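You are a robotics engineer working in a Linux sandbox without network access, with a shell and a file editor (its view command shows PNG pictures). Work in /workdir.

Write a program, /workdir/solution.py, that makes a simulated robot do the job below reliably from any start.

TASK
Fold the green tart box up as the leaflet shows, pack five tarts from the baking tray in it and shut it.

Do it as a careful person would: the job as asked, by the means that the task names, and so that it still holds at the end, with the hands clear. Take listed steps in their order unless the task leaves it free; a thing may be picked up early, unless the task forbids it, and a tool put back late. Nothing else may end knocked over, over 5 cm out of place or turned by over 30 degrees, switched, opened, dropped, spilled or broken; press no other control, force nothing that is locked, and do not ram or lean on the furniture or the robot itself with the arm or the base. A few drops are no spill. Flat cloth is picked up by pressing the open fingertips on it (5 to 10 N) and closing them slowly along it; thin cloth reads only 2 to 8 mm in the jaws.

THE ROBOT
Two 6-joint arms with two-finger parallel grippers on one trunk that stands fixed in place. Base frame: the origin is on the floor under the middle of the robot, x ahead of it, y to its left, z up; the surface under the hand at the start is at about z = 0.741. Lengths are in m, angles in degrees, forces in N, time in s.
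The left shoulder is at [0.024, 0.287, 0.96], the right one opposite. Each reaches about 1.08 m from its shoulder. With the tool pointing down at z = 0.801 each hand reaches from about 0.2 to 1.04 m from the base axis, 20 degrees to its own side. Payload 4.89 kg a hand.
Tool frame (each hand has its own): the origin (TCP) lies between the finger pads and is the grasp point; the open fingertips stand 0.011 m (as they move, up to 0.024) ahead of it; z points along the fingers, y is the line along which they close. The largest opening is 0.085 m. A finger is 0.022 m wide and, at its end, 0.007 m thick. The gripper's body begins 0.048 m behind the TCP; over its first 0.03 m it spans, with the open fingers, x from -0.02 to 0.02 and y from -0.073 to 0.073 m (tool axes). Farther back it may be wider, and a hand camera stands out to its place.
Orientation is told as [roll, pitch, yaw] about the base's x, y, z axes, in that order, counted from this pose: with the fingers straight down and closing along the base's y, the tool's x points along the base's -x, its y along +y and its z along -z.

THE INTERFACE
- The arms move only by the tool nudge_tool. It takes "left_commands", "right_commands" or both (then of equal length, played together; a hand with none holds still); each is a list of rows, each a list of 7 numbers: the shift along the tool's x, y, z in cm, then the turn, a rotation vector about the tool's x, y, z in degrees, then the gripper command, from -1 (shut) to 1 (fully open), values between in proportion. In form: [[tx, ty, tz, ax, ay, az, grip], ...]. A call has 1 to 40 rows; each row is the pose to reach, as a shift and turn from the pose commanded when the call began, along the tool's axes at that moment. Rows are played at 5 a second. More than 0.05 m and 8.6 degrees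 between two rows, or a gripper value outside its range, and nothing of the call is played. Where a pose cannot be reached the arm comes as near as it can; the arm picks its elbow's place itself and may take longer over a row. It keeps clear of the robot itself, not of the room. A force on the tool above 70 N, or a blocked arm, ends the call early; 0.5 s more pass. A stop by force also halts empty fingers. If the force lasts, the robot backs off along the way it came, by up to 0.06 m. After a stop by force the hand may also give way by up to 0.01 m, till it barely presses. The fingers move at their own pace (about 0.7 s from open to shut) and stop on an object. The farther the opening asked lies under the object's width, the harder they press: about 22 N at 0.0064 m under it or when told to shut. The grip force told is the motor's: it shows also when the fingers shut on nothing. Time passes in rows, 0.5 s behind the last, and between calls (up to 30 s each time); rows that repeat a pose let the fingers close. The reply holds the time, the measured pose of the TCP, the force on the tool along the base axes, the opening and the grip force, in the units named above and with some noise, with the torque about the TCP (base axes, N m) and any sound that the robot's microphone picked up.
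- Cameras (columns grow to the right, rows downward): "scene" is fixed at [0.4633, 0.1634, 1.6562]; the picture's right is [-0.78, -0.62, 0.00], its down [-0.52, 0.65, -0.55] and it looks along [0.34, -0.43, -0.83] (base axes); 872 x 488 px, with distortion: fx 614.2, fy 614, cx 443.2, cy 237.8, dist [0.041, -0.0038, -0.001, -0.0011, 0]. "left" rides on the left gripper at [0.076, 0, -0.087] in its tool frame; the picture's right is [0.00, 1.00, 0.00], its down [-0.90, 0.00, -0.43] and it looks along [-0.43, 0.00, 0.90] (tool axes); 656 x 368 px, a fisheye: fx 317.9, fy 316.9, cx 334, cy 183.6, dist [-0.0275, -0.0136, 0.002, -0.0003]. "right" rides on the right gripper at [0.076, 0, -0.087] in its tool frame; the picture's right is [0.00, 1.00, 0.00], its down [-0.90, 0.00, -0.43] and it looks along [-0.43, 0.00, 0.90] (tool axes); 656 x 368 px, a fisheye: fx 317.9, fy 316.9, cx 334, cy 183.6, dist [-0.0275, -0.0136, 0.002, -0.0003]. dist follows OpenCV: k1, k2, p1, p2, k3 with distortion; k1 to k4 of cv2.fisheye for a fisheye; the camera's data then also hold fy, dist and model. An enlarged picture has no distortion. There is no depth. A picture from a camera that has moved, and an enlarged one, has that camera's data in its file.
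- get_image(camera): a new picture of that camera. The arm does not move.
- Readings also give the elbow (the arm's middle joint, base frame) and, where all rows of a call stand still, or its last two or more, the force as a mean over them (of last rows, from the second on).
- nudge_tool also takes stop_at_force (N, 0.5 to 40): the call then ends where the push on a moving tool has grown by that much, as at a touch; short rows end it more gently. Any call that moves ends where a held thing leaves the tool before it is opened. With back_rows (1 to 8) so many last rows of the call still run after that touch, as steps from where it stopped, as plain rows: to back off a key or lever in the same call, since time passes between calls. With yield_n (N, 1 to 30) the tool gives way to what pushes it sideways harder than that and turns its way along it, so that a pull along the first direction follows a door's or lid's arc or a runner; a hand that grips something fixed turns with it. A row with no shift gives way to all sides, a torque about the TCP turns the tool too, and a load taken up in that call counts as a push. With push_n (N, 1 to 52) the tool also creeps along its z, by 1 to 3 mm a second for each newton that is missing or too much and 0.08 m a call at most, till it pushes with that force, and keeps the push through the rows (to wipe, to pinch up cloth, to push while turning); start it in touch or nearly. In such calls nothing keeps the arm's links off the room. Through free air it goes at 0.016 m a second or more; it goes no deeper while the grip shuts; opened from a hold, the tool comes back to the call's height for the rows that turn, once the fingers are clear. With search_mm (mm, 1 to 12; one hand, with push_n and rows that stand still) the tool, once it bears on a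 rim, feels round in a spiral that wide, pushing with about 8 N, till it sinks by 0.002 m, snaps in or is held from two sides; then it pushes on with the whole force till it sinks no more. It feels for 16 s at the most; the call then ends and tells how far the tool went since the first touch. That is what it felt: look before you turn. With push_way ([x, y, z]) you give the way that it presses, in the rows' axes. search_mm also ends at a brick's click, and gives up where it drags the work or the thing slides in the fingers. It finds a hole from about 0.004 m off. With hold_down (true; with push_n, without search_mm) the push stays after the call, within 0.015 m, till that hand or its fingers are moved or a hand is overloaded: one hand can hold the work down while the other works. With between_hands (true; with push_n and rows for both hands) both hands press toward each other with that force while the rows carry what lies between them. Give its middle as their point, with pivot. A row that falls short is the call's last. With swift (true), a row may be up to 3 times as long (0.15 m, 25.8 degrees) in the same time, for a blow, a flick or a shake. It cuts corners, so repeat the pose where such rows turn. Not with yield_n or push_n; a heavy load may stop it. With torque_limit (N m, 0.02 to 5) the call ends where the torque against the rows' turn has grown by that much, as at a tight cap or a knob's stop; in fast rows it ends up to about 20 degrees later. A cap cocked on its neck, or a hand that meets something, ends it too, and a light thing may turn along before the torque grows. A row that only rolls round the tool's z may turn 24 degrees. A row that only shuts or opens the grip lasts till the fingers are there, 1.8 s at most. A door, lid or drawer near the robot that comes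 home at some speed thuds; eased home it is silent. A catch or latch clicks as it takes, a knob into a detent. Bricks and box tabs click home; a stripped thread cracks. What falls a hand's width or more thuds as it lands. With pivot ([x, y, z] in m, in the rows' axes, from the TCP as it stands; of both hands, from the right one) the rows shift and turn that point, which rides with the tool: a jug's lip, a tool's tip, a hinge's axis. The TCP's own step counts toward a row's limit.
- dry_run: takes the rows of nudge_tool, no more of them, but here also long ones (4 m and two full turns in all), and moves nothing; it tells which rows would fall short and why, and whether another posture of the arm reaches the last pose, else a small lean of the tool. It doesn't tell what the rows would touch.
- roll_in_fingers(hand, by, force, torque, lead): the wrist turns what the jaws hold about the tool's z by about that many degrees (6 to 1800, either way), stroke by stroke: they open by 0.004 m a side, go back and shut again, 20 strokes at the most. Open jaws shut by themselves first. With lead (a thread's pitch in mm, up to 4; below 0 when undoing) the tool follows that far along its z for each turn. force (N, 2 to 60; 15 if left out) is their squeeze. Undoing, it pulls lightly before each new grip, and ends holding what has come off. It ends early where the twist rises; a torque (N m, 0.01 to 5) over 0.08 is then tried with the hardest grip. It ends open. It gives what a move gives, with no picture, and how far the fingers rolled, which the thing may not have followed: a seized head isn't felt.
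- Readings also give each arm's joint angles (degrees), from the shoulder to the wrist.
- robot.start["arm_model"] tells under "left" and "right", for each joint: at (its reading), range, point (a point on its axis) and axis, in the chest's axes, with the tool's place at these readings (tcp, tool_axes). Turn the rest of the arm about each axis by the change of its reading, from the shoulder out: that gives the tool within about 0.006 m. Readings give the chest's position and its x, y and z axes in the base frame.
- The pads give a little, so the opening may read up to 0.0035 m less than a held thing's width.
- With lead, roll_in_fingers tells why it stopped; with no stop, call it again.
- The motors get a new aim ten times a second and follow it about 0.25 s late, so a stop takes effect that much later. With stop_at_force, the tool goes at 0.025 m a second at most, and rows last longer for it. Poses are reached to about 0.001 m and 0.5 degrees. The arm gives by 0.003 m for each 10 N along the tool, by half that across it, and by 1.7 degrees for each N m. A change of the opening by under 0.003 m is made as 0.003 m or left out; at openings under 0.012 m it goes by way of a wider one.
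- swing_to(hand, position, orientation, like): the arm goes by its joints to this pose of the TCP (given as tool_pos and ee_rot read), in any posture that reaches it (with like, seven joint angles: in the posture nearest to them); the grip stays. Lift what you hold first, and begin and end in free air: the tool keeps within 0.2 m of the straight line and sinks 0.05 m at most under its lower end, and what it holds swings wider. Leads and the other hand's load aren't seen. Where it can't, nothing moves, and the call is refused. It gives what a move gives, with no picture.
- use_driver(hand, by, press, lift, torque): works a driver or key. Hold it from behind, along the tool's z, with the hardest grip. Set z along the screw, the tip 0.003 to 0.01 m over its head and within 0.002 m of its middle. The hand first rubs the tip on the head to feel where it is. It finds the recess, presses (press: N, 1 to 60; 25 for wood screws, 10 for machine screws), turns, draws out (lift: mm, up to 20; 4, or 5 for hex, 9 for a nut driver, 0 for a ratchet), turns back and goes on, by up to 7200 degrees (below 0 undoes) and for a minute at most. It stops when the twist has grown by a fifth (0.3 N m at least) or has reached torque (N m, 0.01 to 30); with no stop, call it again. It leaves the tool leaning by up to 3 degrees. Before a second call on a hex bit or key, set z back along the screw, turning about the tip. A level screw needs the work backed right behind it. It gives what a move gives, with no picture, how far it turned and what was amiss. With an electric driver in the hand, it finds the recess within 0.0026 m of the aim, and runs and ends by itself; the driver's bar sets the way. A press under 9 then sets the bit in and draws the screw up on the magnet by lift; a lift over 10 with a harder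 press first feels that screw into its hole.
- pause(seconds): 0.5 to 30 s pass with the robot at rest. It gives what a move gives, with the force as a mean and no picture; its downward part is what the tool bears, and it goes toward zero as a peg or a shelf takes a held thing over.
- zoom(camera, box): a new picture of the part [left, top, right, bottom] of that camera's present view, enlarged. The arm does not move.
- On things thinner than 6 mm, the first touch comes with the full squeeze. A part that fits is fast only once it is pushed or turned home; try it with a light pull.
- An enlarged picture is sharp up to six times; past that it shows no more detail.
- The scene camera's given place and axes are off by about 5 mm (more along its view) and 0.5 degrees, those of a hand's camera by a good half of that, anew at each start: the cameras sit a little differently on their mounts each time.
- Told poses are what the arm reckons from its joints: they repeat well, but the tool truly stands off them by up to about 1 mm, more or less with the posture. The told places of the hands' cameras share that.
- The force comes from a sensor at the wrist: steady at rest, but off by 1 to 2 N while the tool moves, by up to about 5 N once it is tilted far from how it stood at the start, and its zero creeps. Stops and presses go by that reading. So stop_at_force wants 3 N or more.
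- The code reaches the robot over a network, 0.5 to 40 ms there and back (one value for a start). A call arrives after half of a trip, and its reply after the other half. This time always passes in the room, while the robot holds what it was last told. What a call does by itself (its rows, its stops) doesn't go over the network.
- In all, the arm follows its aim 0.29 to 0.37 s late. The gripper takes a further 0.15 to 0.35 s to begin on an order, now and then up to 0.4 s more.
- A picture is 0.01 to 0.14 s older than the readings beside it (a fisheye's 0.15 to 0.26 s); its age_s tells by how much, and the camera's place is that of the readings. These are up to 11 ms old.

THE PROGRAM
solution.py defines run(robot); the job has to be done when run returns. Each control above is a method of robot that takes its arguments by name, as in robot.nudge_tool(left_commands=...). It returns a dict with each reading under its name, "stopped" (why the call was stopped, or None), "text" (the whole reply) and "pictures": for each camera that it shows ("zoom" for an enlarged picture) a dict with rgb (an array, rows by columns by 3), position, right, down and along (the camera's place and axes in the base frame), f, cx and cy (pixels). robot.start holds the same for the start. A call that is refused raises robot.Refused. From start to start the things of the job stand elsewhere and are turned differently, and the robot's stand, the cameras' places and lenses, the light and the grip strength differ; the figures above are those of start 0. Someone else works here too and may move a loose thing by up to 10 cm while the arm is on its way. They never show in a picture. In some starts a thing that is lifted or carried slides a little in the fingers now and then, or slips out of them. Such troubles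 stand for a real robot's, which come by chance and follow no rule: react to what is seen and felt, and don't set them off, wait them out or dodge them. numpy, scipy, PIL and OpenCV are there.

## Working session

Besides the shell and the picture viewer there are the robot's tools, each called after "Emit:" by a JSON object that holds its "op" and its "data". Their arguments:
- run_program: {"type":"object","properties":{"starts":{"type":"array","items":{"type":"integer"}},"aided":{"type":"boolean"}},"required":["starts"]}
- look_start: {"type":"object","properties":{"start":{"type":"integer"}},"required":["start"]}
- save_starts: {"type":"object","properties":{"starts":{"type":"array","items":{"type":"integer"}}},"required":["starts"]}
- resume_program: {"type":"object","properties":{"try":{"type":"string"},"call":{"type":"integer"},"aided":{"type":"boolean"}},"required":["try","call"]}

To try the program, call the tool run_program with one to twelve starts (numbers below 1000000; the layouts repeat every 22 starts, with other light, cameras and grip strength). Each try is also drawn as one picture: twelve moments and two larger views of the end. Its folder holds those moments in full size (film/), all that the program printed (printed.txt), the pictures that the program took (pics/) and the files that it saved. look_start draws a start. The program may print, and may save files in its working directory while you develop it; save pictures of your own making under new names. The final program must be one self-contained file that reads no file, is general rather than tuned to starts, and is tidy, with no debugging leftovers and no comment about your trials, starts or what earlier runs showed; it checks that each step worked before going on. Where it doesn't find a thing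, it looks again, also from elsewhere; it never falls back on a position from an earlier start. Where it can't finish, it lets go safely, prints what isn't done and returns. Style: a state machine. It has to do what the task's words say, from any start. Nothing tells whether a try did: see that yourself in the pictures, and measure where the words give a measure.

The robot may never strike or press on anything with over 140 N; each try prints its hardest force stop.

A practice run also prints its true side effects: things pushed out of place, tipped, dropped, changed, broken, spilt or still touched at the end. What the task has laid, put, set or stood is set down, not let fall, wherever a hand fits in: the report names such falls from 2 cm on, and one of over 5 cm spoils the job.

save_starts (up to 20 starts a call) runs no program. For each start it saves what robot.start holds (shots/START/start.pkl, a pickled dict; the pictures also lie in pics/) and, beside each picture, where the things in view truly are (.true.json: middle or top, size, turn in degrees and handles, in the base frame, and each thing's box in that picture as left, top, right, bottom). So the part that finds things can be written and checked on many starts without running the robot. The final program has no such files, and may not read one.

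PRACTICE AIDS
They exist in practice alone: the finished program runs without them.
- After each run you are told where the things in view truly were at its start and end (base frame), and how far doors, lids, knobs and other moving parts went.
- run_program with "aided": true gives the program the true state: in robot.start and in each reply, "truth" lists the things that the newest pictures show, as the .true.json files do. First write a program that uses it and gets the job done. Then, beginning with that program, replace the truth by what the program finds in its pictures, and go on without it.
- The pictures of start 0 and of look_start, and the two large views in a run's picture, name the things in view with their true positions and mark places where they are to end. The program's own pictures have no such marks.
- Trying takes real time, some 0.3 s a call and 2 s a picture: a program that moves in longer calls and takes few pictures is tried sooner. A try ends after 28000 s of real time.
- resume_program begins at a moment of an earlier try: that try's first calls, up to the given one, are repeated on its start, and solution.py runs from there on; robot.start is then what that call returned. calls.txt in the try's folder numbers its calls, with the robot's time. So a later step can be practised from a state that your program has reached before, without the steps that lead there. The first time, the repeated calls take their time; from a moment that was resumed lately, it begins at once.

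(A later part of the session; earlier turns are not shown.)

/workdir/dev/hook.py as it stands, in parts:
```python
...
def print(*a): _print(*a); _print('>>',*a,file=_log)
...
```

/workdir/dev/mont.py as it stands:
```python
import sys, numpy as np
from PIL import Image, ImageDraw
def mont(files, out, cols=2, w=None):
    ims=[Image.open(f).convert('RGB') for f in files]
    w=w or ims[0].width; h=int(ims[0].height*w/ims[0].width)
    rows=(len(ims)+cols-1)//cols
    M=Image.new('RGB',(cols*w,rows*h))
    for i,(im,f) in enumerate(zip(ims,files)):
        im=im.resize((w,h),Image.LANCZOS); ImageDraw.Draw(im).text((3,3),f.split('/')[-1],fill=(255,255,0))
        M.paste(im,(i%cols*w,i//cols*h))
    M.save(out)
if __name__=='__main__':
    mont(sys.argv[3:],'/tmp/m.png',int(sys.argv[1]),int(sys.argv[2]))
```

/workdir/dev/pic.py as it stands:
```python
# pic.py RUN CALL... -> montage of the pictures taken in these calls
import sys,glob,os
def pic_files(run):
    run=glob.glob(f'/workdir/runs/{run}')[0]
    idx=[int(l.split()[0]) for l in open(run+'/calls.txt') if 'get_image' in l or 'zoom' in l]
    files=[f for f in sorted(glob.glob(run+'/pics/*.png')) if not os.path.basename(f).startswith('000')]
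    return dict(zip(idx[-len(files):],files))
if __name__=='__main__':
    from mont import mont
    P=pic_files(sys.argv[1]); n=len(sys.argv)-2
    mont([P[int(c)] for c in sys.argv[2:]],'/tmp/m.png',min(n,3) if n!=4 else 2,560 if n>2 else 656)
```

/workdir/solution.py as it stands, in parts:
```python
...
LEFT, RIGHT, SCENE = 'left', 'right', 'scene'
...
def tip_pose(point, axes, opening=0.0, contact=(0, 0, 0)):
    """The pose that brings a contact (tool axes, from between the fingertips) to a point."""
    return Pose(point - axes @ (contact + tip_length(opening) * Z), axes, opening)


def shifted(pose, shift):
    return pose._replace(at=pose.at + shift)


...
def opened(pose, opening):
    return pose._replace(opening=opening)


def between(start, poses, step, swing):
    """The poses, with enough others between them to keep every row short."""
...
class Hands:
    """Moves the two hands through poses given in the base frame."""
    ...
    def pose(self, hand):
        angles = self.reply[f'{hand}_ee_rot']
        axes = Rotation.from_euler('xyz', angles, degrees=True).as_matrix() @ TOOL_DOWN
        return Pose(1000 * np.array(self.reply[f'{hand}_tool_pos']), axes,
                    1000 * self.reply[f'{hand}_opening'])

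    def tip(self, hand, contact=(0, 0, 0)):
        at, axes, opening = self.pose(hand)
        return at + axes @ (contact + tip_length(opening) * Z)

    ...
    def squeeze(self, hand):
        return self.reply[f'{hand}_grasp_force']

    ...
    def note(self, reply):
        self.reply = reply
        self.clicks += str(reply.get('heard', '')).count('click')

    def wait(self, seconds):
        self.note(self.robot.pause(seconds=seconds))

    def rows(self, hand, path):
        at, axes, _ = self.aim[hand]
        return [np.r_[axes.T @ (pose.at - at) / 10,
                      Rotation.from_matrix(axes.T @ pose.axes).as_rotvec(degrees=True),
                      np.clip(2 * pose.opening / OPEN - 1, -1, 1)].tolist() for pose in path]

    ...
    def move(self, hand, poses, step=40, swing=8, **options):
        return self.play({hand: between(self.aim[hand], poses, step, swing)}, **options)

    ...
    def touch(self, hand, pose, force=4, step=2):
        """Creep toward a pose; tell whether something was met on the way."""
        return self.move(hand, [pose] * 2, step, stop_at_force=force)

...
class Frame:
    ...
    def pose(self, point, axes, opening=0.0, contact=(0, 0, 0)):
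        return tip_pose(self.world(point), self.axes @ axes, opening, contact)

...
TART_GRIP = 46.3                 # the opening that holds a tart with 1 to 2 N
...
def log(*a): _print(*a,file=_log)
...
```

```bash
cd /workdir && cp backup/v4.py solution.py; cat dev/grip.py; for r in runs/081_start28 runs/081_start20; do echo $r; grep -E "take_tart|pack_tart:|carry_tart|set_down" $r/log.txt | cut -c1-130; done
```

```text
import re,glob,sys
for r in sorted(glob.glob('runs/%s*'%sys.argv[1])):
    T={int(l.split()[0]):float(l.split()[1]) for l in open(r+'/calls.txt') if l[0].isdigit() and ' s ' in l}
    o=[];prev=''
    for l in open(r+'/log.txt'):
        m=re.match(r'(\d+) (?:pack|take|carry)_tart:\d+ .*?w(4\d\.\d)/([\d.]+)',l)
        if m: n=int(m[1]); o.append(('| ' if 'w5' in prev else '')+'%.1f'%(T[n]-T[n-1])+('S' if 'SLIP' in l else ''))
        if '_tart' in l: prev=l
    print(r[5:],*o, 'grip',max(map(float,re.findall(r'w\d\.\d/([\d.]+)',open(r+'/log.txt').read()))))
runs/081_start28
263 take_tart:1346 L(-59.6 -263.8 79.1)w61.2/0.1 F(-1 0 -0) d(0 0 -1 t0)  
264 take_tart:1347 L(-58.6 -263.2 48.6)w61.2/0.1 F(1 -0 0) d(0 0 -1 t0)  
266 take_tart:1349 L(-58.9 -262.1 15.9)w61.2/0.1 F(1 -0 0) d(0 0 -1 t0)  
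267 take_tart:1354 L(-59.3 -261.3 15.7)w51.3/0.1 F(1 -0 -0) d(0 0 -1 t0)  
268 take_tart:1354 L(-58.8 -261.3 15.9)w46.7/0.9 F(0 -0 0) d(0 0 -1 t0) T(-59 -261 16)  
269 pack_tart:1323 L(-59.0 -262.2 43.8)w46.7/1.1 F(1 -0 -0) d(0 0 -1 t0) T(-60 -262 44)  
271 carry_tart:1366 L(-31.8 -156.0 45.3)w46.7/1.3 F(0 -0 0) d(-0 1 -0 t0) T(-32 -156 44 t8)  
272 carry_tart:1366 L(-32.3 45.9 45.3)w46.7/1.2 F(1 -0 -0) d(-0 1 -0 t0) T(-34 46 44 t8)  
273 set_down:1374 L(-33.3 46.6 17.5)w46.7/0.6 F(1 -0 -0) d(-0 1 -0 t0) T(-34 47 16 t8)  
274 set_down:1375 L(-32.3 47.3 19.2)w56.2/0.0 F(1 -0 0) d(-0 1 -0 t0)  
275 set_down:1376 L(-32.5 46.6 78.5)w56.2/0.0 F(1 -0 0) d(-0 1 -0 t0)  
281 take_tart:1346 L(-127.4 -294.1 79.4)w61.2/0.0 F(-0 0 -0) d(-0 -0 -0 t0)  
282 take_tart:1347 L(-128.0 -295.2 48.7)w61.2/0.0 F(0 -0 0) d(-0 -0 -0 t0)  
284 take_tart:1349 L(-127.2 -295.7 15.6)w61.2/0.1 F(0 0 0) d(-0 -0 -0 t0)  
285 take_tart:1354 L(-127.0 -295.8 15.8)w51.3/0.1 F(1 -0 0) d(-0 -0 -0 t0)  
286 take_tart:1354 L(-127.2 -295.7 16.0)w46.7/0.8 F(0 0 0) d(-0 -0 -0 t0)  
287 pack_tart:1323 L(-126.5 -295.8 43.4)w46.7/1.3 F(0 0 -1) d(-0 -0 -0 t0) T(-128 -295 44)  
289 carry_tart:1366 L(34.7 -157.1 45.3)w46.7/1.2 F(0 -0 -0) d(-0 1 -0 t0) T(35 -155 46 t7)  
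290 carry_tart:1366 L(34.9 45.0 45.4)w46.7/1.2 F(1 -0 -0) d(-0 1 -0 t0) T(35 47 44 t8)  
291 set_down:1374 L(34.6 45.1 17.2)w46.7/1.1 F(1 -0 0) d(-0 1 -0 t0) T(34 46 16 t7)  
292 set_down:1375 L(34.4 44.2 18.8)w56.2/0.1 F(1 0 0) d(-0 1 -0 t0)  
293 set_down:1376 L(35.1 43.7 78.2)w56.2/0.1 F(0 0 0) d(-0 1 -0 t0)  
299 take_tart:1346 L(-29.4 -327.6 79.4)w61.2/0.0 F(-0 0 -0) d(-0 0 -0 t0)  
300 take_tart:1347 L(-29.1 -326.6 48.1)w61.2/0.0 F(1 -1 0) d(-0 0 -0 t0)  
302 take_tart:1349 L(-27.7 -327.6 16.2)w61.2/0.1 F(1 -0 0) d(-0 0 -0 t0)  
303 take_tart:1354 L(-29.1 -328.1 15.8)w51.3/0.0 F(1 -0 -0) d(-0 0 -0 t0)  
304 take_tart:1354 L(-27.8 -327.9 16.1)w45.6/1.8 F(1 -0 -0) d(-0 0 -0 t0)  
305 pack_tart:1323 L(-27.9 -328.0 44.0)w45.6/2.6 F(1 -1 -1) d(-0 0 -0 t0) T(-29 -326 44)  
307 carry_tart:1366 L(1.2 -156.3 43.1)w45.6/2.0 F(0 -0 -1) d(-1 1 0 t0) T(2 -154 42)  
308 carry_tart:1366 L(1.5 1.5 42.0)w45.6/2.6 F(0 -0 -0) d(-1 1 0 t0) T(1 4 41)  
309 set_down:1374 L(0.9 1.6 14.5)w45.6/2.0 F(1 -0 0) d(-1 1 0 t0) T(1 4 14)  
310 set_down:1375 L(1.3 1.4 14.4)w56.2/0.0 F(0 -0 0) d(-1 1 0 t0)  
311 set_down:1376 L(1.2 1.5 74.7)w56.2/0.1 F(1 -0 -0) d(-1 1 0 t0)  
317 take_tart:1346 L(-95.5 -359.2 79.7)w61.2/0.1 F(-0 0 -0) d(-1 1 -0 t0)  
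318 take_tart:1347 L(-96.3 -359.4 47.7)w61.2/0.0 F(0 -0 0) d(-0 0 -0 t0)  
320 take_tart:1349 L(-96.0 -360.8 15.7)w61.2/0.0 F(0 -0 1) d(-0 0 -0 t0)  
321 take_tart:1354 L(-95.8 -361.7 14.9)w51.3/0.1 F(1 -0 0) d(-0 0 -0 t0)  
322 take_tart:1354 L(-96.1 -361.2 14.9)w46.7/1.1 F(1 -0 0) d(-0 0 -0 t0)  
323 pack_tart:1323 L(-95.3 -361.4 43.2)w46.7/1.3 F(0 -0 -0) d(-0 0 -0 t0) T(-97 -360 44)  
325 carry_tart:1366 L(-32.6 -157.0 44.6)w46.7/0.8 F(0 0 -0) d(-0 1 -0 t0)  
326 carry_tart:1366 L(-33.3 -43.0 44.5)w46.7/1.1 F(1 -0 0) d(-1 1 -0 t0) T(-33 -41 44 t8)  
327 set_down:1374 L(-33.4 -42.4 16.5)w46.7/1.2 F(0 -0 0) d(-1 1 -0 t0) T(-34 -41 16 t8)  
328 set_down:1375 L(-33.1 -42.6 17.1)w56.2/0.1 F(1 -0 0) d(-0 1 -0 t0)  
329 set_down:1376 L(-32.6 -42.5 77.1)w56.2/0.0 F(1 -0 1) d(-1 1 -0 t0)  
335 take_tart:1346 L(-162.5 -393.2 80.0)w61.2/0.1 F(-1 0 -0) d(-0 0 -0 t0)  
336 take_tart:1347 L(-162.5 -394.1 48.0)w61.2/0.0 F(1 -0 0) d(-0 0 -0 t0)  
338 take_tart:1349 L(-162.8 -393.5 15.7)w61.2/0.0 F(1 0 0) d(-0 0 -0 t0)  
339 take_tart:1354 L(-162.4 -393.3 15.7)w51.3/0.0 F(0 -0 -0) d(-0 0 -0 t0)  
340 take_tart:1354 L(-163.0 -393.6 15.8)w46.0/1.9 F(0 0 -0) d(-0 0 -0 t0)  
341 pack_tart:1323 L(-162.6 -393.8 44.0)w46.0/2.2 F(0 -0 -1) d(-0 0 -0 t0) T(-165 -392 44)  
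343 carry_tart:1366 L(34.5 -156.9 44.6)w46.0/1.7 F(0 -0 0) d(-1 1 0 t0)  
344 carry_tart:1366 L(35.0 -42.1 44.5)w46.0/2.0 F(0 -0 -0) d(-1 1 0 t0) T(34 -40 44 t8)  
345 set_down:1374 L(34.7 -42.4 16.5)w46.0/2.0 F(2 0 1) d(-1 1 -0 t0) T(34 -40 16 t7)  
346 set_down:1375 L(35.0 -42.3 16.9)w56.2/0.1 F(0 0 0) d(-1 1 -0 t0)  
347 set_down:1376 L(34.8 -42.2 76.6)w56.2/0.0 F(1 0 0) d(-1 1 0 t0)  
runs/081_start20
262 take_tart:1346 L(-95.6 -250.0 80.1)w61.2/0.1 F(-1 -0 -1) d(1 0 0 t0)  
263 take_tart:1347 L(-95.9 -250.0 48.1)w61.2/0.0 F(1 0 0) d(1 0 0 t0)  
265 take_tart:1349 L(-96.2 -249.7 15.5)w61.2/0.2 F(1 -0 0) d(1 0 0 t0)  
266 take_tart:1354 L(-96.7 -249.6 15.0)w51.2/0.0 F(1 -0 0) d(1 0 0 t0)  
267 take_tart:1354 L(-96.9 -249.6 15.4)w47.3/0.5 F(1 -0 -0) d(1 0 0 t0)  
268 pack_tart:1323 L(-96.5 -249.4 43.6)w47.3/1.3 F(1 -0 -0) d(1 0 0 t0) T(-96 -250 43)  
270 carry_tart:1366 L(-35.6 -155.2 43.9)w47.3/1.1 F(-1 -0 1) d(0 0 0 t0) T(-36 -155 43 t8)  
271 carry_tart:1366 L(-35.6 46.6 42.2)w47.3/1.3 F(-1 0 0) d(1 0 0 t0) T(-35 46 42 t8)  
272 set_down:1374 L(-36.0 46.7 14.5)w47.3/1.2 F(-1 0 2) d(1 0 0 t0) T(-35 46 15 t5) SLIP 
273 set_down:1375 L(-35.2 47.1 14.5)w55.5/0.1 F(-1 -0 1) d(1 0 0 t0)  
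274 set_down:1376 L(-35.8 47.0 74.6)w55.5/0.1 F(-1 0 0) d(1 0 0 t0)  
280 take_tart:1346 L(-170.6 -248.2 79.9)w61.2/0.1 F(-0 0 0) d(0 0 0 t0)  
281 take_tart:1347 L(-170.6 -248.2 48.0)w61.2/0.0 F(0 -1 -0) d(0 0 0 t0)  
283 take_tart:1349 L(-170.5 -248.3 15.5)w61.2/0.1 F(-0 -0 -0) d(0 0 0 t0)  
284 take_tart:1354 L(-170.5 -247.7 15.6)w51.2/0.0 F(0 0 -0) d(0 0 0 t0)  
285 take_tart:1354 L(-170.8 -248.4 15.5)w47.3/0.9 F(0 -0 -0) d(0 0 0 t0)  
286 pack_tart:1323 L(-170.7 -248.3 43.9)w47.3/1.2 F(0 0 -1) d(0 0 0 t0) T(-171 -247 43)  
288 carry_tart:1366 L(32.6 -155.2 45.3)w47.3/0.9 F(-3 0 1) d(1 1 0 t0) T(32 -155 43 t10)  
289 carry_tart:1366 L(32.7 46.3 44.2)w47.3/1.4 F(-3 0 1) d(1 1 0 t0) T(34 46 42 t10)  
290 set_down:1374 L(32.9 46.4 16.6)w47.3/1.4 F(-3 0 3) d(1 1 0 t0) T(33 46 15 t6) SLIP 
291 set_down:1375 L(32.8 46.5 17.0)w55.5/0.1 F(-3 0 2) d(1 1 0 t0)  
292 set_down:1376 L(32.6 46.5 76.7)w56.0/0.1 F(-3 0 2) d(1 1 0 t0)  
298 take_tart:1346 L(-245.5 -247.3 80.7)w61.2/0.0 F(-0 -0 -0) d(1 -0 0 t0)  
299 take_tart:1347 L(-246.3 -247.5 48.0)w61.2/0.0 F(0 0 0) d(0 -0 0 t0)  
301 take_tart:1349 L(-246.4 -246.7 15.3)w61.2/0.1 F(0 -0 -0) d(0 -0 0 t0)  
302 take_tart:1354 L(-246.0 -246.5 15.4)w51.2/0.0 F(0 -0 -0) d(0 -0 0 t0)  
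303 take_tart:1354 L(-246.5 -246.2 15.6)w47.3/1.5 F(0 -0 -0) d(0 -0 0 t0)  
304 pack_tart:1323 L(-246.6 -246.9 43.2)w47.3/1.1 F(0 -1 -0) d(0 -0 0 t0) T(-246 -247 42)  
306 carry_tart:1366 L(-1.8 -154.5 43.1)w47.3/0.3 F(-2 0 1) d(1 0 0 t0) T(-2 -154 42)  
308 carry_tart:1366 L(-2.1 3.5 43.1)w47.3/0.8 F(-3 0 1) d(1 0 0 t0) T(-2 4 42)  
309 set_down:1374 L(-2.1 3.6 14.8)w47.3/1.1 F(-2 1 1) d(1 0 0 t0) T(-2 4 14)  
310 set_down:1375 L(-3.5 4.5 15.2)w55.5/0.0 F(-2 0 2) d(1 0 0 t0)  
311 set_down:1376 L(-3.6 4.4 75.2)w55.5/0.0 F(-2 0 1) d(1 0 0 t0)  
317 take_tart:1346 L(-172.2 -319.4 79.8)w61.2/0.1 F(-1 0 -0) d(0 0 0 t0)  
318 take_tart:1347 L(-172.3 -319.6 48.4)w61.2/0.1 F(1 0 -0) d(0 0 0 t0)  
320 take_tart:1349 L(-172.4 -319.5 16.1)w61.2/0.1 F(1 -0 1) d(0 0 0 t0)  
321 take_tart:1354 L(-172.5 -319.9 15.8)w51.2/0.0 F(1 0 0) d(0 0 0 t0)  
322 take_tart:1354 L(-172.8 -319.6 16.0)w47.3/0.9 F(1 0 0) d(0 0 0 t0)  
323 pack_tart:1323 L(-173.0 -319.4 43.8)w46.7/0.8 F(1 -1 -1) d(0 0 0 t0) T(-172 -319 43)  
325 carry_tart:1366 L(-35.7 -155.5 44.1)w47.3/1.5 F(-1 0 1) d(1 1 0 t0)  
326 carry_tart:1366 L(-34.8 -41.7 43.4)w47.3/1.3 F(-1 0 1) d(1 0 0 t0) T(-35 -42 42 t8)  
327 set_down:1374 L(-35.3 -42.2 15.7)w46.7/0.8 F(-2 1 1) d(1 1 0 t0) T(-35 -43 16 t6)  
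328 set_down:1375 L(-34.9 -42.8 15.0)w55.5/0.1 F(-1 0 1) d(1 1 0 t0)  
329 set_down:1376 L(-35.1 -43.1 74.9)w55.5/0.0 F(-1 -0 1) d(1 0 0 t0)  
335 take_tart:1346 L(-248.0 -318.6 80.0)w61.2/0.0 F(-0 0 -0) d(1 0 0 t0)  
336 take_tart:1347 L(-247.2 -319.1 48.0)w61.2/0.1 F(0 -0 0) d(1 0 0 t0)  
338 take_tart:1349 L(-246.3 -318.8 15.9)w61.2/0.0 F(0 0 0) d(1 0 0 t0)  
339 take_tart:1354 L(-246.3 -319.7 15.2)w51.2/0.0 F(0 -0 0) d(1 0 0 t0)  
340 take_tart:1354 L(-246.5 -319.5 15.8)w47.3/1.3 F(1 -0 1) d(1 0 0 t0)  
341 pack_tart:1323 L(-246.2 -319.2 43.8)w47.3/1.1 F(1 -0 -1) d(1 0 0 t0) T(-247 -318 42)  
343 carry_tart:1366 L(33.1 -155.0 45.1)w47.3/0.9 F(-3 0 2) d(1 1 0 t0)  
344 carry_tart:1366 L(32.6 -40.8 44.9)w47.3/1.7 F(-3 1 2) d(1 1 0 t0) T(33 -39 44 t8)  
345 set_down:1374 L(32.5 -40.7 16.9)w47.3/1.2 F(-3 -0 3) d(1 1 0 t0) T(33 -39 16 t7)  
346 set_down:1375 L(31.6 -40.2 17.4)w56.0/0.0 F(-3 1 2) d(1 1 0 t0) T(33 -39 14)  
347 set_down:1376 L(32.0 -40.0 77.7)w56.0/0.1 F(-3 1 2) d(1 1 0 t0)  
```

```bash
cd /workdir && python3 - <<'EOF'
import sys,re; sys.path.insert(0,'dev')
from pic import pic_files
from mont import mont
files=[]
for s,a,b in ((28,258,276),(28,347,362),(20,388,405),(20,300,316),(25,248,264)):
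    L=open(f'runs/080_start{s}/calls.txt').read().split('\n')
    print(s,' | '.join(l.replace(' s nudge_tool',' n').replace(' s get_image',' i') for l in L[a+2:b]))
P=pic_files('080_start28'); Q=pic_files('080_start20')
files=[P[264],P[271],P[353],P[359],Q[394],Q[401]]
mont(files,'/tmp/m.png',2,656)
EOF
```

```text
28 261 576.9 i | 262 578.3 n | 263 580.5 n | 264 580.5 i | 265 583.6 n | 266 585.2 n | 267 589.8 n | 268 590.9 n | 269 591.6 n | 270 591.6 i | 271 591.7 i | 272 594.8 n | 273 594.8 i | 274 599.0 n | 275 599.0 i | 276 599.0 i
28 350 764.0 i | 351 765.5 n | 352 767.7 n | 353 767.7 i | 354 770.7 n | 355 772.3 n | 356 776.9 n | 357 778.2 n | 358 778.2 i | 359 778.2 i | 360 782.1 n | 361 782.1 i | 362 786.3 n
20 391 852.7 i | 392 854.3 n | 393 856.5 n | 394 856.5 i | 395 859.6 n | 396 861.3 n | 397 866.0 n | 398 867.7 n | 399 867.7 i | 400 875.7 n | 401 875.7 i | 402 880.0 n | 403 880.0 i | 404 884.4 n | 405 884.4 i
20 303 661.8 i | 304 663.4 n | 305 665.6 n | 306 665.6 i | 307 668.7 n | 308 670.4 n | 309 675.1 n | 310 676.7 n | 311 676.8 i | 312 678.4 n | 313 680.3 n | 314 680.3 i | 315 684.6 n | 316 684.6 i
25 251 572.2 i | 252 573.8 n | 253 576.0 n | 254 576.0 i | 255 579.1 n | 256 580.8 n | 257 585.5 n | 258 587.2 n | 259 587.2 i | 260 589.4 n | 261 592.1 n | 262 592.1 i | 263 596.4 n | 264 596.4 i
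```

View /tmp/m.png

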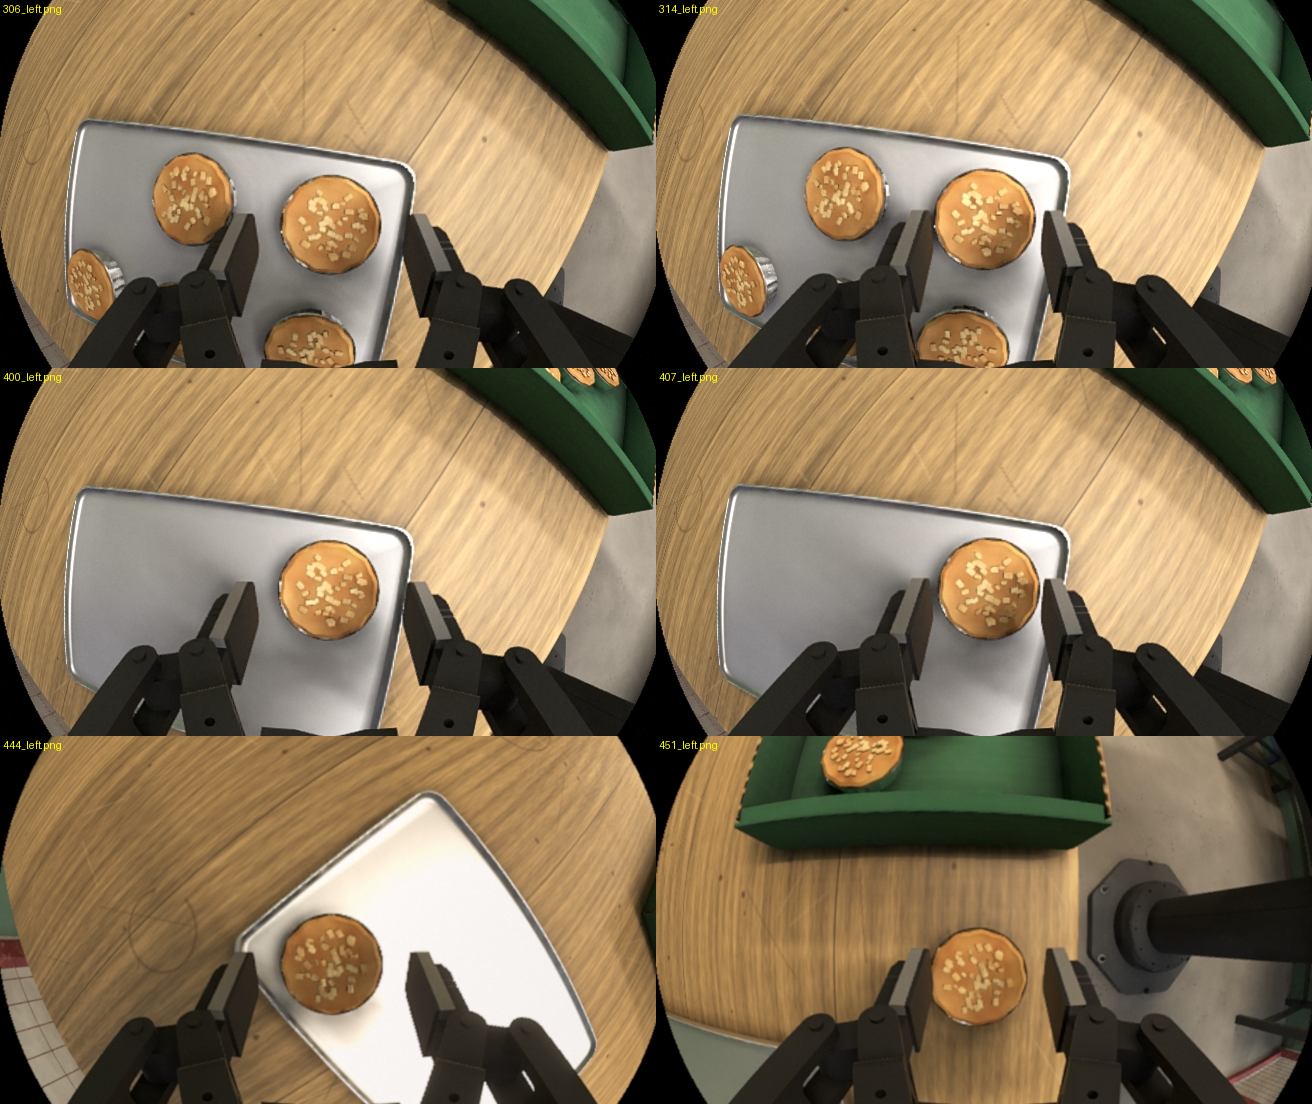

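```bash
cd /workdir && cat src/[1-9]_*.py > solution.py && cat >> solution.py <<'EOF'
def run(robot):
    H=Hands(robot); H.aim[LEFT]=opened(H.aim[LEFT],TART_GRIP)
    def show(tag):
        r=H.reply
        T=[(np.round(1000*np.array(t['centre'])-H.tip(LEFT)).tolist(),t['tilt']) for t in r.get('truth',[]) if t['name']=='tart' and np.linalg.norm(1000*np.array(t['centre'])-H.tip(LEFT))<60]
        print(tag,H.tip(LEFT).round(1),H.pose(LEFT).opening,H.squeeze(LEFT),r['stopped'],T)
    show('start')
    a=H.aim[LEFT]
    H.note(robot.nudge_tool(left_commands=H.rows(LEFT,between(a,[shifted(a,28*Z)]*2,8,8))))
    show('lift')
    H.note(robot.get_image(camera='left')); show('img')
    H.wait(1); show('wait')
    H.note(robot.get_image(camera='left')); show('img')
EOF
```

```text
(no output)
```

Emit:
{"op": "resume_program", "data": {"try": "080_start28", "call": 356, "aided": true}}

```text
start 28: the program crashed; ended at 779 s after 2 calls; force stops 0; side effects: none; picture: runs/082_start28/film.png
truly, at the start (base frame, m): green tart box middle [0.759, -0.252, 0.744], turned 153.0 degrees; tart middle [0.754, 0.205, 0.758], turned 41.0 degrees; green tart box inside top [0.758, -0.253, 0.746], turned 153.0 degrees; tart middle [0.689, 0.166, 0.758], turned -59.0 degrees; tart middle [0.79, 0.143, 0.758], turned 91.0 degrees; tart middle [0.818, 0.243, 0.758], turned 141.0 degrees; tart middle [0.726, 0.104, 0.758], turned -9.0 degrees; green tart box right side middle [0.66, -0.2, 0.744], turned to 0.0 degrees (shut 90.0, open 0.0); green tart box right back ear middle [0.606, -0.304, 0.744], turned to 0.0 degrees (shut 90.0, open 0.0); green tart box right front ear middle [0.714, -0.096, 0.744], turned to -0.0 degrees (shut 90.0, open 0.0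); green tart box right lid wing middle [0.561, -0.411, 0.744], turned to 0.0 degrees (shut 90.0, open 0.0); green tart box back wall middle [0.705, -0.356, 0.744], turned to -0.0 degrees (shut 90.0, open 0.0); baking tray middle [0.772, 0.174, 0.748], turned -59.0 degrees; green tart box lid middle [0.654, -0.455, 0.744], turned to -0.0 degrees (shut 90.0, open 0.0); green tart box front wall middle [0.813, -0.148, 0.744], turned to -0.0 degrees (shut 90.0, open 0.0); green tart box wall top middle [0.827, -0.122, 0.744], turned to -0.0 degrees (shut 90.0, open 0.0)
truly, at the end (base frame, m): green tart box middle [0.681, -0.159, 0.744], turned -174.0 degrees; tart middle [0.722, -0.202, 0.757], turned 51.0 degrees; green tart box inside top [0.682, -0.161, 0.746], turned -174.0 degrees; tart middle [0.655, -0.209, 0.757], turned -96.0 degrees; tart middle [0.683, -0.163, 0.757], turned -2.0 degrees; tart middle [0.711, -0.114, 0.757], turned 91.0 degrees; tart middle [0.724, 0.102, 0.76], turned -10.0 degrees; baking tray middle [0.772, 0.174, 0.748], turned -59.0 degrees; green tart box lid flap middle [0.708, -0.426, 0.9], turned to 57.2 degrees (shut 90.0, open 0.0); green tart box front wall middle [0.672, -0.068, 0.77], turned to 89.4 degrees (shut 90.0, open 0.0); green tart box wall top middle [0.673, -0.071, 0.795], turned to 84.9 degrees (shut 90.0, open 0.0); green tart box inner wall middle [0.673, -0.075, 0.771], turned to 94.2 degrees (shut 90.0, open 0.0); green tart box left lid wing middle [0.78, -0.343, 0.842], turned to 97.1 degrees (shut 90.0, open 0.0); green tart box right front ear middle [0.615, -0.077, 0.77], turned to 89.6 degrees (shut 90.0, open 0.0); green tart box lid middle [0.701, -0.361, 0.825], turned to 7.7 degrees (shut 90.0,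 open 0.0); green tart box right lid wing middle [0.621, -0.359, 0.842], turned to 95.4 degrees (shut 90.0, open 0.0)
truly, parts that move: green tart box right side turns from 90 (shut) to 0 (open) degrees: 0 at the start, 0 to 153.9 on the way, 88.9 at the end; green tart box right back ear turns from 90 (shut) to 0 (open) degrees: 0 at the start, -55.5 to 151 on the way, 83.3 at the end; green tart box right front ear turns from 90 (shut) to 0 (open) degrees: -0 at the start, -55.5 to 151 on the way, 89.6 at the end; green tart box right lid wing turns from 90 (shut) to 0 (open) degrees: 0 at the start, 0 to 163.4 on the way, 95.4 at the end; green tart box back wall turns from 90 (shut) to 0 (open) degrees: -0 at the start, -0.2 to 90.4 on the way, 31 at the end; green tart box lid turns from 90 (shut) to 0 (open) degrees: -0 at the start, -1.5 to 23.4 on the way, 7.7 at the end; green tart box front wall turns from 90 (shut) to 0 (open) degrees: -0 at the start, -0 to 90.5 on the way, 89.4 at the end; green tart box wall top turns from 90 (shut) to 0 (open) degrees: -0 at the start, -0.3 to 98 on the way, 84.9 at the end
start [723.2 104.2 758.4] 46.699999999999996 0.4 None [([2.0, -1.0, -0.0], 0)]
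lift [723.3 104.2 785.9] 46.4 0.0 None [([1.0, -2.0, -26.0], 5)]
Traceback (most recent call last):
  File "solution.py", line 1436, in run
    H.note(robot.get_image(camera='left')); show('img')
                                            ~~~~^^^^^^^
  File "solution.py", line 1430, in show
    T=[(np.round(1000*np.array(t['centre'])-H.tip(LEFT)).tolist(),t['tilt']) for t in r.get('truth',[]) if t['name']=='tart' and np.linalg.norm(1000*np.array(t['centre'])-H.tip(LEFT))<60]
                                                                                                                                                                           ~~~~~^^^^^^
  File "solution.py", line 127, in tip
    at, axes, opening = self.pose(hand)
                        ~~~~~~~~~^^^^^^
  File "solution.py", line 121, in pose
    angles = self.reply[f'{hand}_ee_rot']
             ~~~~~~~~~~^^^^^^^^^^^^^^^^^^
KeyError: 'left_ee_rot'
```

```bash
cd /workdir && cat > dev/x4.py <<'EOF'
def run(robot):
    H=Hands(robot); axes=H.aim[LEFT].axes; home=H.tip(LEFT)
    def tart():
        T=[t for t in H.reply.get('truth',[]) if t['name']=='tart']
        t=min(T,key=lambda t:np.linalg.norm(1000*np.array(t['centre'])-H.tip(LEFT)))
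        return 1000*np.array(t['centre']),t['tilt'],t['yaw']
    side=np.array([SIDE[0],SIDE[1],0.])
    for w in WS:
        c,tilt,yaw=tart()
        if tilt>30: print('tipped'); return
        p=np.r_[c[:2],home[2]]
        H.move(LEFT,[tip_pose(p+35*Z,axes,61)]*2)
        H.move(LEFT,[tip_pose(p,axes,61)]*2,step=8)
        H.move(LEFT,[tip_pose(p,axes,w+5)]*5); H.move(LEFT,[tip_pose(p,axes,w)]*18)
        o='w%.1f yaw%4d'%(w,yaw)
        def st(): return ' | %.1f/%.1f %3.0f%s'%(H.pose(LEFT).opening,H.squeeze(LEFT),tart()[0][2]-H.tip(LEFT)[2],'S' if H.reply['stopped'] else '')
        o+=st()
        for q in (p+28*Z,home+side+28*Z,home+side*0.3+28*Z):
            H.move(LEFT,[tip_pose(q,axes,w)]*2,step=9); o+=st()
            if tart()[0][2]-H.tip(LEFT)[2]<-12: o+=' LOST'; break
        else:
            H.touch(LEFT,tip_pose(home+side*0.3,axes,w),4,3)
        H.move(LEFT,[tip_pose(H.tip(LEFT),axes,61)]*4)
        H.move(LEFT,[tip_pose(H.tip(LEFT)+10*Z,axes,61)]*3)
        print(o)
EOF
(cat src/[1-9]_*.py dev/x4.py; echo "SIDE=(70,100); WS=[46.3,45.3]*15") > solution.py
```

```text
(no output)
```

Emit:
{"op": "resume_program", "data": {"try": "080_start28", "call": 354, "aided": true}}

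```text
start 28: the program ran to its end; ended at 1391 s after 294 calls; force stops 0; side effects: none; picture: runs/083_start28/film.png
truly, at the start (base frame, m): green tart box middle [0.759, -0.252, 0.744], turned 153.0 degrees; tart middle [0.754, 0.205, 0.758], turned 41.0 degrees; green tart box inside top [0.758, -0.253, 0.746], turned 153.0 degrees; tart middle [0.689, 0.166, 0.758], turned -59.0 degrees; tart middle [0.79, 0.143, 0.758], turned 91.0 degrees; tart middle [0.818, 0.243, 0.758], turned 141.0 degrees; tart middle [0.726, 0.104, 0.758], turned -9.0 degrees; green tart box right side middle [0.66, -0.2, 0.744], turned to 0.0 degrees (shut 90.0, open 0.0); green tart box right back ear middle [0.606, -0.304, 0.744], turned to 0.0 degrees (shut 90.0, open 0.0); green tart box right front ear middle [0.714, -0.096, 0.744], turned to -0.0 degrees (shut 90.0, open 0.0); green tart box right lid wing middle [0.561, -0.411, 0.744], turned to 0.0 degrees (shut 90.0, open 0.0); green tart box back wall middle [0.705, -0.356, 0.744], turned to -0.0 degrees (shut 90.0, open 0.0); baking tray middle [0.772, 0.174, 0.748], turned -59.0 degrees; green tart box lid middle [0.654, -0.455, 0.744], turned to -0.0 degrees (shut 90.0, open 0.0); green tart box front wall middle [0.813, -0.148, 0.744], turned to -0.0 degrees (shut 90.0, open 0.0); green tart box wall top middle [0.827, -0.122, 0.744], turned to -0.0 degrees (shut 90.0, open 0.0)
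truly, at the end (base frame, m): green tart box middle [0.681, -0.159, 0.744], turned -174.0 degrees; tart middle [0.722, -0.202, 0.757], turned 51.0 degrees; green tart box inside top [0.682, -0.161, 0.746], turned -174.0 degrees; tart middle [0.655, -0.209, 0.757], turned -96.0 degrees; tart middle [0.683, -0.163, 0.757], turned -2.0 degrees; tart middle [0.711, -0.114, 0.757], turned 91.0 degrees; tart middle [0.746, 0.136, 0.758], turned -15.0 degrees; baking tray middle [0.772, 0.174, 0.748], turned -59.0 degrees; green tart box lid flap middle [0.708, -0.426, 0.9], turned to 57.2 degrees (shut 90.0, open 0.0); green tart box left lid wing middle [0.78, -0.343, 0.842], turned to 97.1 degrees (shut 90.0, open 0.0); green tart box left front ear middle [0.73, -0.065, 0.77], turned to 89.6 degrees (shut 90.0, open 0.0); green tart box front wall middle [0.672, -0.068, 0.77], turned to 89.4 degrees (shut 90.0, open 0.0); green tart box wall top middle [0.673, -0.071, 0.795], turned to 84.9 degrees (shut 90.0, open 0.0); green tart box lid middle [0.701, -0.361, 0.825], turned to 7.7 degrees (shut 90.0, open 0.0); green tart box inner wall middle [0.673, -0.075, 0.771], turned to 94.2 degrees (shut 90.0, open 0.0); green tart box right lid wing middle [0.621, -0.359, 0.842], turned to 95.4 degrees (shut 90.0, open 0.0)
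truly, parts that move: green tart box right side turns from 90 (shut) to 0 (open) degrees: 0 at the start, 0 to 153.9 on the way, 88.9 at the end; green tart box right back ear turns from 90 (shut) to 0 (open) degrees: 0 at the start, -55.5 to 151 on the way, 83.3 at the end; green tart box right front ear turns from 90 (shut) to 0 (open) degrees: -0 at the start, -55.5 to 151 on the way, 89.6 at the end; green tart box right lid wing turns from 90 (shut) to 0 (open) degrees: 0 at the start, 0 to 163.4 on the way, 95.4 at the end; green tart box back wall turns from 90 (shut) to 0 (open) degrees: -0 at the start, -0.2 to 90.4 on the way, 31 at the end; green tart box lid turns from 90 (shut) to 0 (open) degrees: -0 at the start, -1.5 to 23.4 on the way, 7.7 at the end; green tart box front wall turns from 90 (shut) to 0 (open) degrees: -0 at the start, -0 to 90.5 on the way, 89.4 at the end; green tart box wall top turns from 90 (shut) to 0 (open) degrees: -0 at the start, -0.3 to 98 on the way, 84.9 at the end
w46.3 yaw -10 | 47.1/0.5  -0 | 47.1/0.9  -0 | 47.1/0.4  -1 | 47.1/0.5   0
w45.3 yaw -10 | 46.0/0.7  -0 | 46.0/0.0 -28 LOST
w46.3 yaw -10 | 45.2/1.6   0 | 45.2/1.2   0 | 45.2/1.3   0 | 45.2/0.8   1
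w45.3 yaw -10 | 44.8/1.0   0 | 44.8/1.7   0 | 44.8/1.2   0 | 44.8/1.6   0
w46.3 yaw -10 | 45.2/1.2   1 | 45.2/1.3   1 | 45.2/1.5   1 | 45.2/1.0   0
w45.3 yaw -11 | 44.8/1.6   0 | 44.8/2.0   0 | 44.8/1.4   0 | 44.8/1.5  -0
w46.3 yaw -10 | 45.2/1.1   0 | 45.2/1.4   1 | 45.2/1.0   1 | 45.2/1.5   0
w45.3 yaw -11 | 45.6/1.5  -0 | 45.6/1.3  -1 | 45.6/1.3   0 | 45.6/1.2  -0
w46.3 yaw -11 | 46.4/0.6   0 | 46.4/0.9  -1 | 46.4/0.4  -1 | 46.4/0.2 -28 LOST
w45.3 yaw -13 | 45.6/1.6   0 | 45.6/1.1  -0 | 45.6/0.6   0 | 45.6/0.9   0
w46.3 yaw -13 | 46.7/0.3   1 | 46.4/0.0 -28 LOST
w45.3 yaw -15 | 44.5/1.1   0 | 44.5/1.6  -1 | 44.5/1.6   0 | 44.5/1.4  -0
w46.3 yaw -15 | 46.4/0.5   0 | 46.4/0.8   0 | 46.4/0.7   0 | 46.4/0.5  -0
w45.3 yaw -15 | 44.5/1.4   0 | 44.5/1.8   0 | 44.5/1.8  -1 | 44.5/1.2  -1
w46.3 yaw -15 | 46.4/0.7  -0 | 46.4/0.7  -0 | 46.4/0.0  -0 | 46.4/0.2  -0
w45.3 yaw -15 | 45.6/0.7   0 | 45.6/0.7   0 | 45.6/0.7  -0 | 45.6/0.7  -0
w46.3 yaw -15 | 46.7/0.9   0 | 46.4/0.4  -1 | 46.4/0.2  -1 | 46.4/0.9  -0
w45.3 yaw -15 | 44.8/2.0   0 | 44.8/1.1   0 | 44.8/1.1   0 | 44.8/1.4  -0
w46.3 yaw -15 | 46.7/0.2   1 | 46.7/0.6   0 | 46.7/0.4   0 | 46.7/0.4  -0
w45.3 yaw -15 | 44.8/1.3  -0 | 44.8/1.6  -2 | 44.8/1.1  -1 | 44.5/1.0  -1
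w46.3 yaw -15 | 46.4/0.3  -0 | 46.4/0.3  -1 | 46.4/0.7  -1 | 46.4/0.2  -1
w45.3 yaw -15 | 44.8/1.4  -1 | 44.8/1.7  -1 | 44.8/1.2  -1 | 44.8/0.7  -1
w46.3 yaw -14 | 46.7/0.2  -0 | 46.7/0.1 -28 LOST
w45.3 yaw -15 | 44.8/1.6  -0 | 44.8/1.9  -0 | 44.8/1.2  -0 | 44.8/1.7  -0
w46.3 yaw -15 | 46.7/0.5   0 | 46.7/0.4  -0 | 46.7/0.1  -1 | 46.7/0.0  -0
w45.3 yaw -15 | 46.0/0.4  -0 | 46.0/0.7  -1 | 46.0/0.6  -0 | 46.0/0.3  -1
w46.3 yaw -15 | 47.1/0.2   0 | 47.1/0.5  -4 | 47.1/1.1  -3 | 47.1/0.7  -3
w45.3 yaw -15 | 45.6/1.3  -0 | 45.2/0.9  -1 | 45.2/0.6  -1 | 45.2/0.7  -0
w46.3 yaw -15 | 46.4/0.2  -0 | 46.4/0.2  -1 | 46.4/0.9  -1 | 46.4/0.8  -1
w45.3 yaw -15 | 45.6/0.9  -0 | 45.6/1.1  -0 | 45.6/1.3  -1 | 45.6/1.2  -0
```

```bash
cd /workdir && python3 - <<'EOF'
import re,glob,numpy as np
for r in sorted(glob.glob('runs/07[369]_*')+glob.glob('runs/081*')):
    G=[];cur=[]
    for l in open(r+'/log.txt'):
        m=re.match(r'(\d+) (?:pack|take|carry)_tart:\d+ .*?w(\d\d\.\d)/([\d.]+)',l)
        if not m: continue
        w,f=float(m[2]),float(m[3])
        if w<49: cur.append((w,f))
        elif cur: G.append(np.mean(cur,axis=0)); cur=[]
    if cur: G.append(np.mean(cur,axis=0))
    print(r[5:],*['%.1f/%.1f(%.1f)'%(w,f,w+f/0.65) for w,f in G])
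EOF
(cat src/[1-9]_*.py dev/x4.py; echo "SIDE=(0,0); WS=[44.3]*12") > solution.py
```

```text
073_start10 46.8/1.2(48.7) 47.0/1.3(49.0) 47.3/0.7(48.3) 46.8/0.8(48.1) 47.3/1.0(48.9)
073_start12 47.2/1.7(49.8) 46.4/1.3(48.5) 47.2/1.6(49.6) 47.2/1.5(49.5) 47.2/1.5(49.5)
073_start13 47.3/1.8(50.0) 47.3/1.4(49.4) 47.3/1.6(49.7) 46.9/1.3(48.9) 47.3/1.4(49.5)
073_start15 47.1/1.0(48.6) 47.6/1.0(49.2) 47.1/1.4(49.3) 47.1/1.5(49.3) 47.1/1.0(48.6)
073_start18 46.4/1.5(48.7) 46.7/1.1(48.5) 47.2/1.1(48.9) 47.2/1.4(49.4) 46.4/2.0(49.4)
073_start19 46.1/1.9(49.1) 46.1/2.1(49.3) 47.2/0.9(48.6) 47.2/1.3(49.2) 46.4/1.3(48.4)
073_start9 47.3/1.5(49.6) 47.3/1.3(49.3) 47.3/1.6(49.8) 47.3/1.0(48.8) 47.3/1.1(49.0)
076_start22 47.3/1.4(49.4) 47.3/1.4(49.5) 47.3/1.3(49.4) 47.3/1.5(49.6) 47.3/1.4(49.5)
076_start24 47.3/1.4(49.4) 46.9/1.4(49.0) 47.3/1.1(49.0) 47.3/1.3(49.3) 46.9/1.2(48.7)
076_start27 46.7/1.3(48.7) 47.1/1.4(49.2) 46.4/1.4(48.6) 47.1/1.3(49.1) 47.1/1.4(49.3)
076_start29 46.4/1.3(48.4) 46.8/1.2(48.7) 46.8/1.1(48.5) 47.2/1.4(49.3) 46.8/1.7(49.5)
076_start30 46.8/1.4(49.0) 47.2/1.2(49.1) 46.7/0.5(47.5) 46.8/1.2(48.6) 47.1/1.4(49.2) 46.8/1.1(48.4)
076_start33 47.3/1.5(49.5) 47.3/1.2(49.1) 47.3/1.5(49.5) 47.3/1.5(49.5) 47.3/1.4(49.5)
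076_start36 46.9/1.5(49.2) 47.2/0.8(48.4) 47.2/1.3(49.2) 47.2/1.2(49.1) 47.2/1.2(49.0)
076_start39 46.4/1.6(48.8) 46.8/1.2(48.7) 46.7/1.4(48.9) 46.7/1.4(48.8) 46.4/1.4(48.6)
079_start17 46.8/0.7(47.9) 46.8/1.3(48.8) 47.2/1.4(49.4) 46.3/1.7(49.0) 46.9/1.3(48.9) 46.8/1.2(48.7)
081_start20 47.3/1.1(48.9) 47.3/1.1(49.0) 47.3/0.9(48.7) 47.2/1.1(48.9) 47.3/1.2(49.2)
081_start25 46.1/1.2(47.9) 46.7/1.0(48.2) 46.7/1.5(49.0) 47.0/0.9(48.4) 46.7/0.9(48.1)
081_start28 46.7/1.1(48.4) 46.7/1.1(48.4) 45.6/2.2(49.1) 46.7/1.1(48.4) 46.0/1.9(49.0)
081_start32 47.4/1.1(49.1) 46.7/1.6(49.1) 46.7/0.9(48.0) 47.4/1.0(48.9) 46.5/1.8(49.2)
```

Emit:
{"op": "resume_program", "data": {"try": "081_start20", "call": 265, "aided": true}}

```text
start 20: the program ran to its end; ended at 826 s after 133 calls; force stops 0; side effects: none; picture: runs/084_start20/film.png
truly, at the start (base frame, m): green tart box middle [0.742, -0.204, 0.749], turned -168.0 degrees; tart middle [0.921, 0.079, 0.762], turned 87.0 degrees; green tart box inside top [0.743, -0.206, 0.75], turned -168.0 degrees; tart middle [0.771, 0.087, 0.762], turned -73.0 degrees; tart middle [0.85, 0.155, 0.762], turned -123.0 degrees; tart middle [0.925, 0.151, 0.762], turned 137.0 degrees; tart middle [0.846, 0.083, 0.762], turned -173.0 degrees; green tart box right side middle [0.632, -0.227, 0.749], turned to 0.0 degrees (shut 90.0, open 0.0); green tart box right back ear middle [0.656, -0.341, 0.749], turned to 0.0 degrees (shut 90.0, open 0.0); green tart box back wall middle [0.766, -0.319, 0.749], turned to -0.0 degrees (shut 90.0, open 0.0); green tart box right front ear middle [0.609, -0.112, 0.749], turned to -0.0 degrees (shut 90.0, open 0.0); green tart box front wall middle [0.719, -0.089, 0.749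], turned to -0.0 degrees (shut 90.0, open 0.0); green tart box wall top middle [0.713, -0.061, 0.749], turned to -0.0 degrees (shut 90.0, open 0.0); green tart box left side middle [0.852, -0.182, 0.749], turned to 0.0 degrees (shut 90.0, open 0.0); green tart box right lid wing middle [0.689, -0.453, 0.749], turned to 0.0 degrees (shut 90.0, open 0.0); green tart box left back ear middle [0.875, -0.296, 0.749], turned to 0.0 degrees (shut 90.0, open 0.0)
truly, at the end (base frame, m): green tart box middle [0.666, -0.159, 0.749], turned 178.0 degrees; tart middle [0.921, 0.079, 0.762], turned 87.0 degrees; green tart box inside top [0.666, -0.161, 0.75], turned 178.0 degrees; tart middle [0.771, 0.086, 0.762], turned -77.0 degrees; tart middle [0.85, 0.155, 0.762], turned -123.0 degrees; tart middle [0.925, 0.151, 0.762], turned 137.0 degrees; tart middle [0.846, 0.083, 0.762], turned -173.0 degrees; baking tray middle [0.848, 0.119, 0.752], turned 87.0 degrees; green tart box lid flap middle [0.655, -0.427, 0.905], turned to 57.6 degrees (shut 90.0, open 0.0); green tart box front wall middle [0.669, -0.068, 0.775], turned to 89.4 degrees (shut 90.0, open 0.0); green tart box wall top middle [0.669, -0.071, 0.8], turned to 86.2 degrees (shut 90.0, open 0.0); green tart box inner wall middle [0.669, -0.075, 0.775], turned to 93.0 degrees (shut 90.0, open 0.0); green tart box left lid wing middle [0.738, -0.355, 0.847], turned to 96.7 degrees (shut 90.0, open 0.0); green tart box right front ear middle [0.611, -0.069, 0.775], turned to 89.6 degrees (shut 90.0, open 0.0); green tart box lid middle [0.658, -0.362, 0.83], turned to 7.2 degrees (shut 90.0, open 0.0); green tart box right lid wing middle [0.578, -0.349, 0.847], turned to 96.2 degrees (shut 90.0, open 0.0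)
truly, parts that move: green tart box right side turns from 90 (shut) to 0 (open) degrees: 0 at the start, 0 to 154.9 on the way, 89 at the end; green tart box right back ear turns from 90 (shut) to 0 (open) degrees: 0 at the start, -59.1 to 151.9 on the way, 83.5 at the end; green tart box back wall turns from 90 (shut) to 0 (open) degrees: -0 at the start, -0.1 to 90.5 on the way, 31.5 at the end; green tart box right front ear turns from 90 (shut) to 0 (open) degrees: -0 at the start, -59.1 to 149.4 on the way, 89.6 at the end; green tart box front wall turns from 90 (shut) to 0 (open) degrees: -0 at the start, -0 to 90.5 on the way, 89.4 at the end; green tart box wall top turns from 90 (shut) to 0 (open) degrees: -0 at the start, -0.6 to 97.8 on the way, 86.2 at the end; green tart box left side turns from 90 (shut) to 0 (open) degrees: 0 at the start, 0 to 150.5 on the way, 89 at the end; green tart box right lid wing turns from 90 (shut) to 0 (open) degrees: 0 at the start, 0 to 164.7 on the way, 96.2 at the end
w44.3 yaw -73 | 46.0/1.9  -1 | 45.5/1.9  -1 | 45.5/2.1  -1 | 45.5/1.6  -1
w44.3 yaw -73 | 45.2/2.6  -2 | 45.2/2.5  -1 | 45.2/2.2  -1 | 45.2/2.9  -1
w44.3 yaw -73 | 45.5/2.1  -1 | 45.5/2.0  -1 | 45.5/2.1  -1 | 45.5/1.4  -1
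w44.3 yaw -74 | 45.5/1.3  -1 | 45.5/2.4  -1 | 45.5/2.4  -1 | 45.5/2.1  -1
w44.3 yaw -75 | 45.5/2.2  -2 | 45.2/2.5  -2 | 45.2/2.1  -2 | 45.2/2.1  -2
w44.3 yaw -75 | 45.2/2.6  -1 | 44.7/2.3  -1 | 44.7/2.0  -1 | 44.7/2.4  -1
w44.3 yaw -76 | 44.7/3.0  -1 | 44.7/2.3  -1 | 44.7/2.3  -1 | 44.7/2.5  -1
w44.3 yaw -77 | 45.5/2.2  -1 | 45.5/2.0  -0 | 45.5/1.9  -1 | 45.5/1.9  -1
w44.3 yaw -77 | 45.5/1.8   0 | 45.5/1.2  -0 | 45.5/1.7  -0 | 45.5/1.5  -0
w44.3 yaw -77 | 45.5/2.1  -1 | 45.2/2.4  -1 | 45.2/1.9  -1 | 45.2/1.6  -2
w44.3 yaw -77 | 45.5/2.0  -1 | 45.5/1.8  -0 | 45.5/1.4  -0 | 45.5/1.6  -0
w44.3 yaw -77 | 45.5/2.2  -2 | 45.2/2.3  -1 | 45.2/2.3  -1 | 45.2/2.1  -1
```

```bash
cd /workdir && (cat src/[1-9]_*.py dev/x4.py; echo "SIDE=(0,0); WS=[43.0]*12") > solution.py
```

```text
(no output)
```

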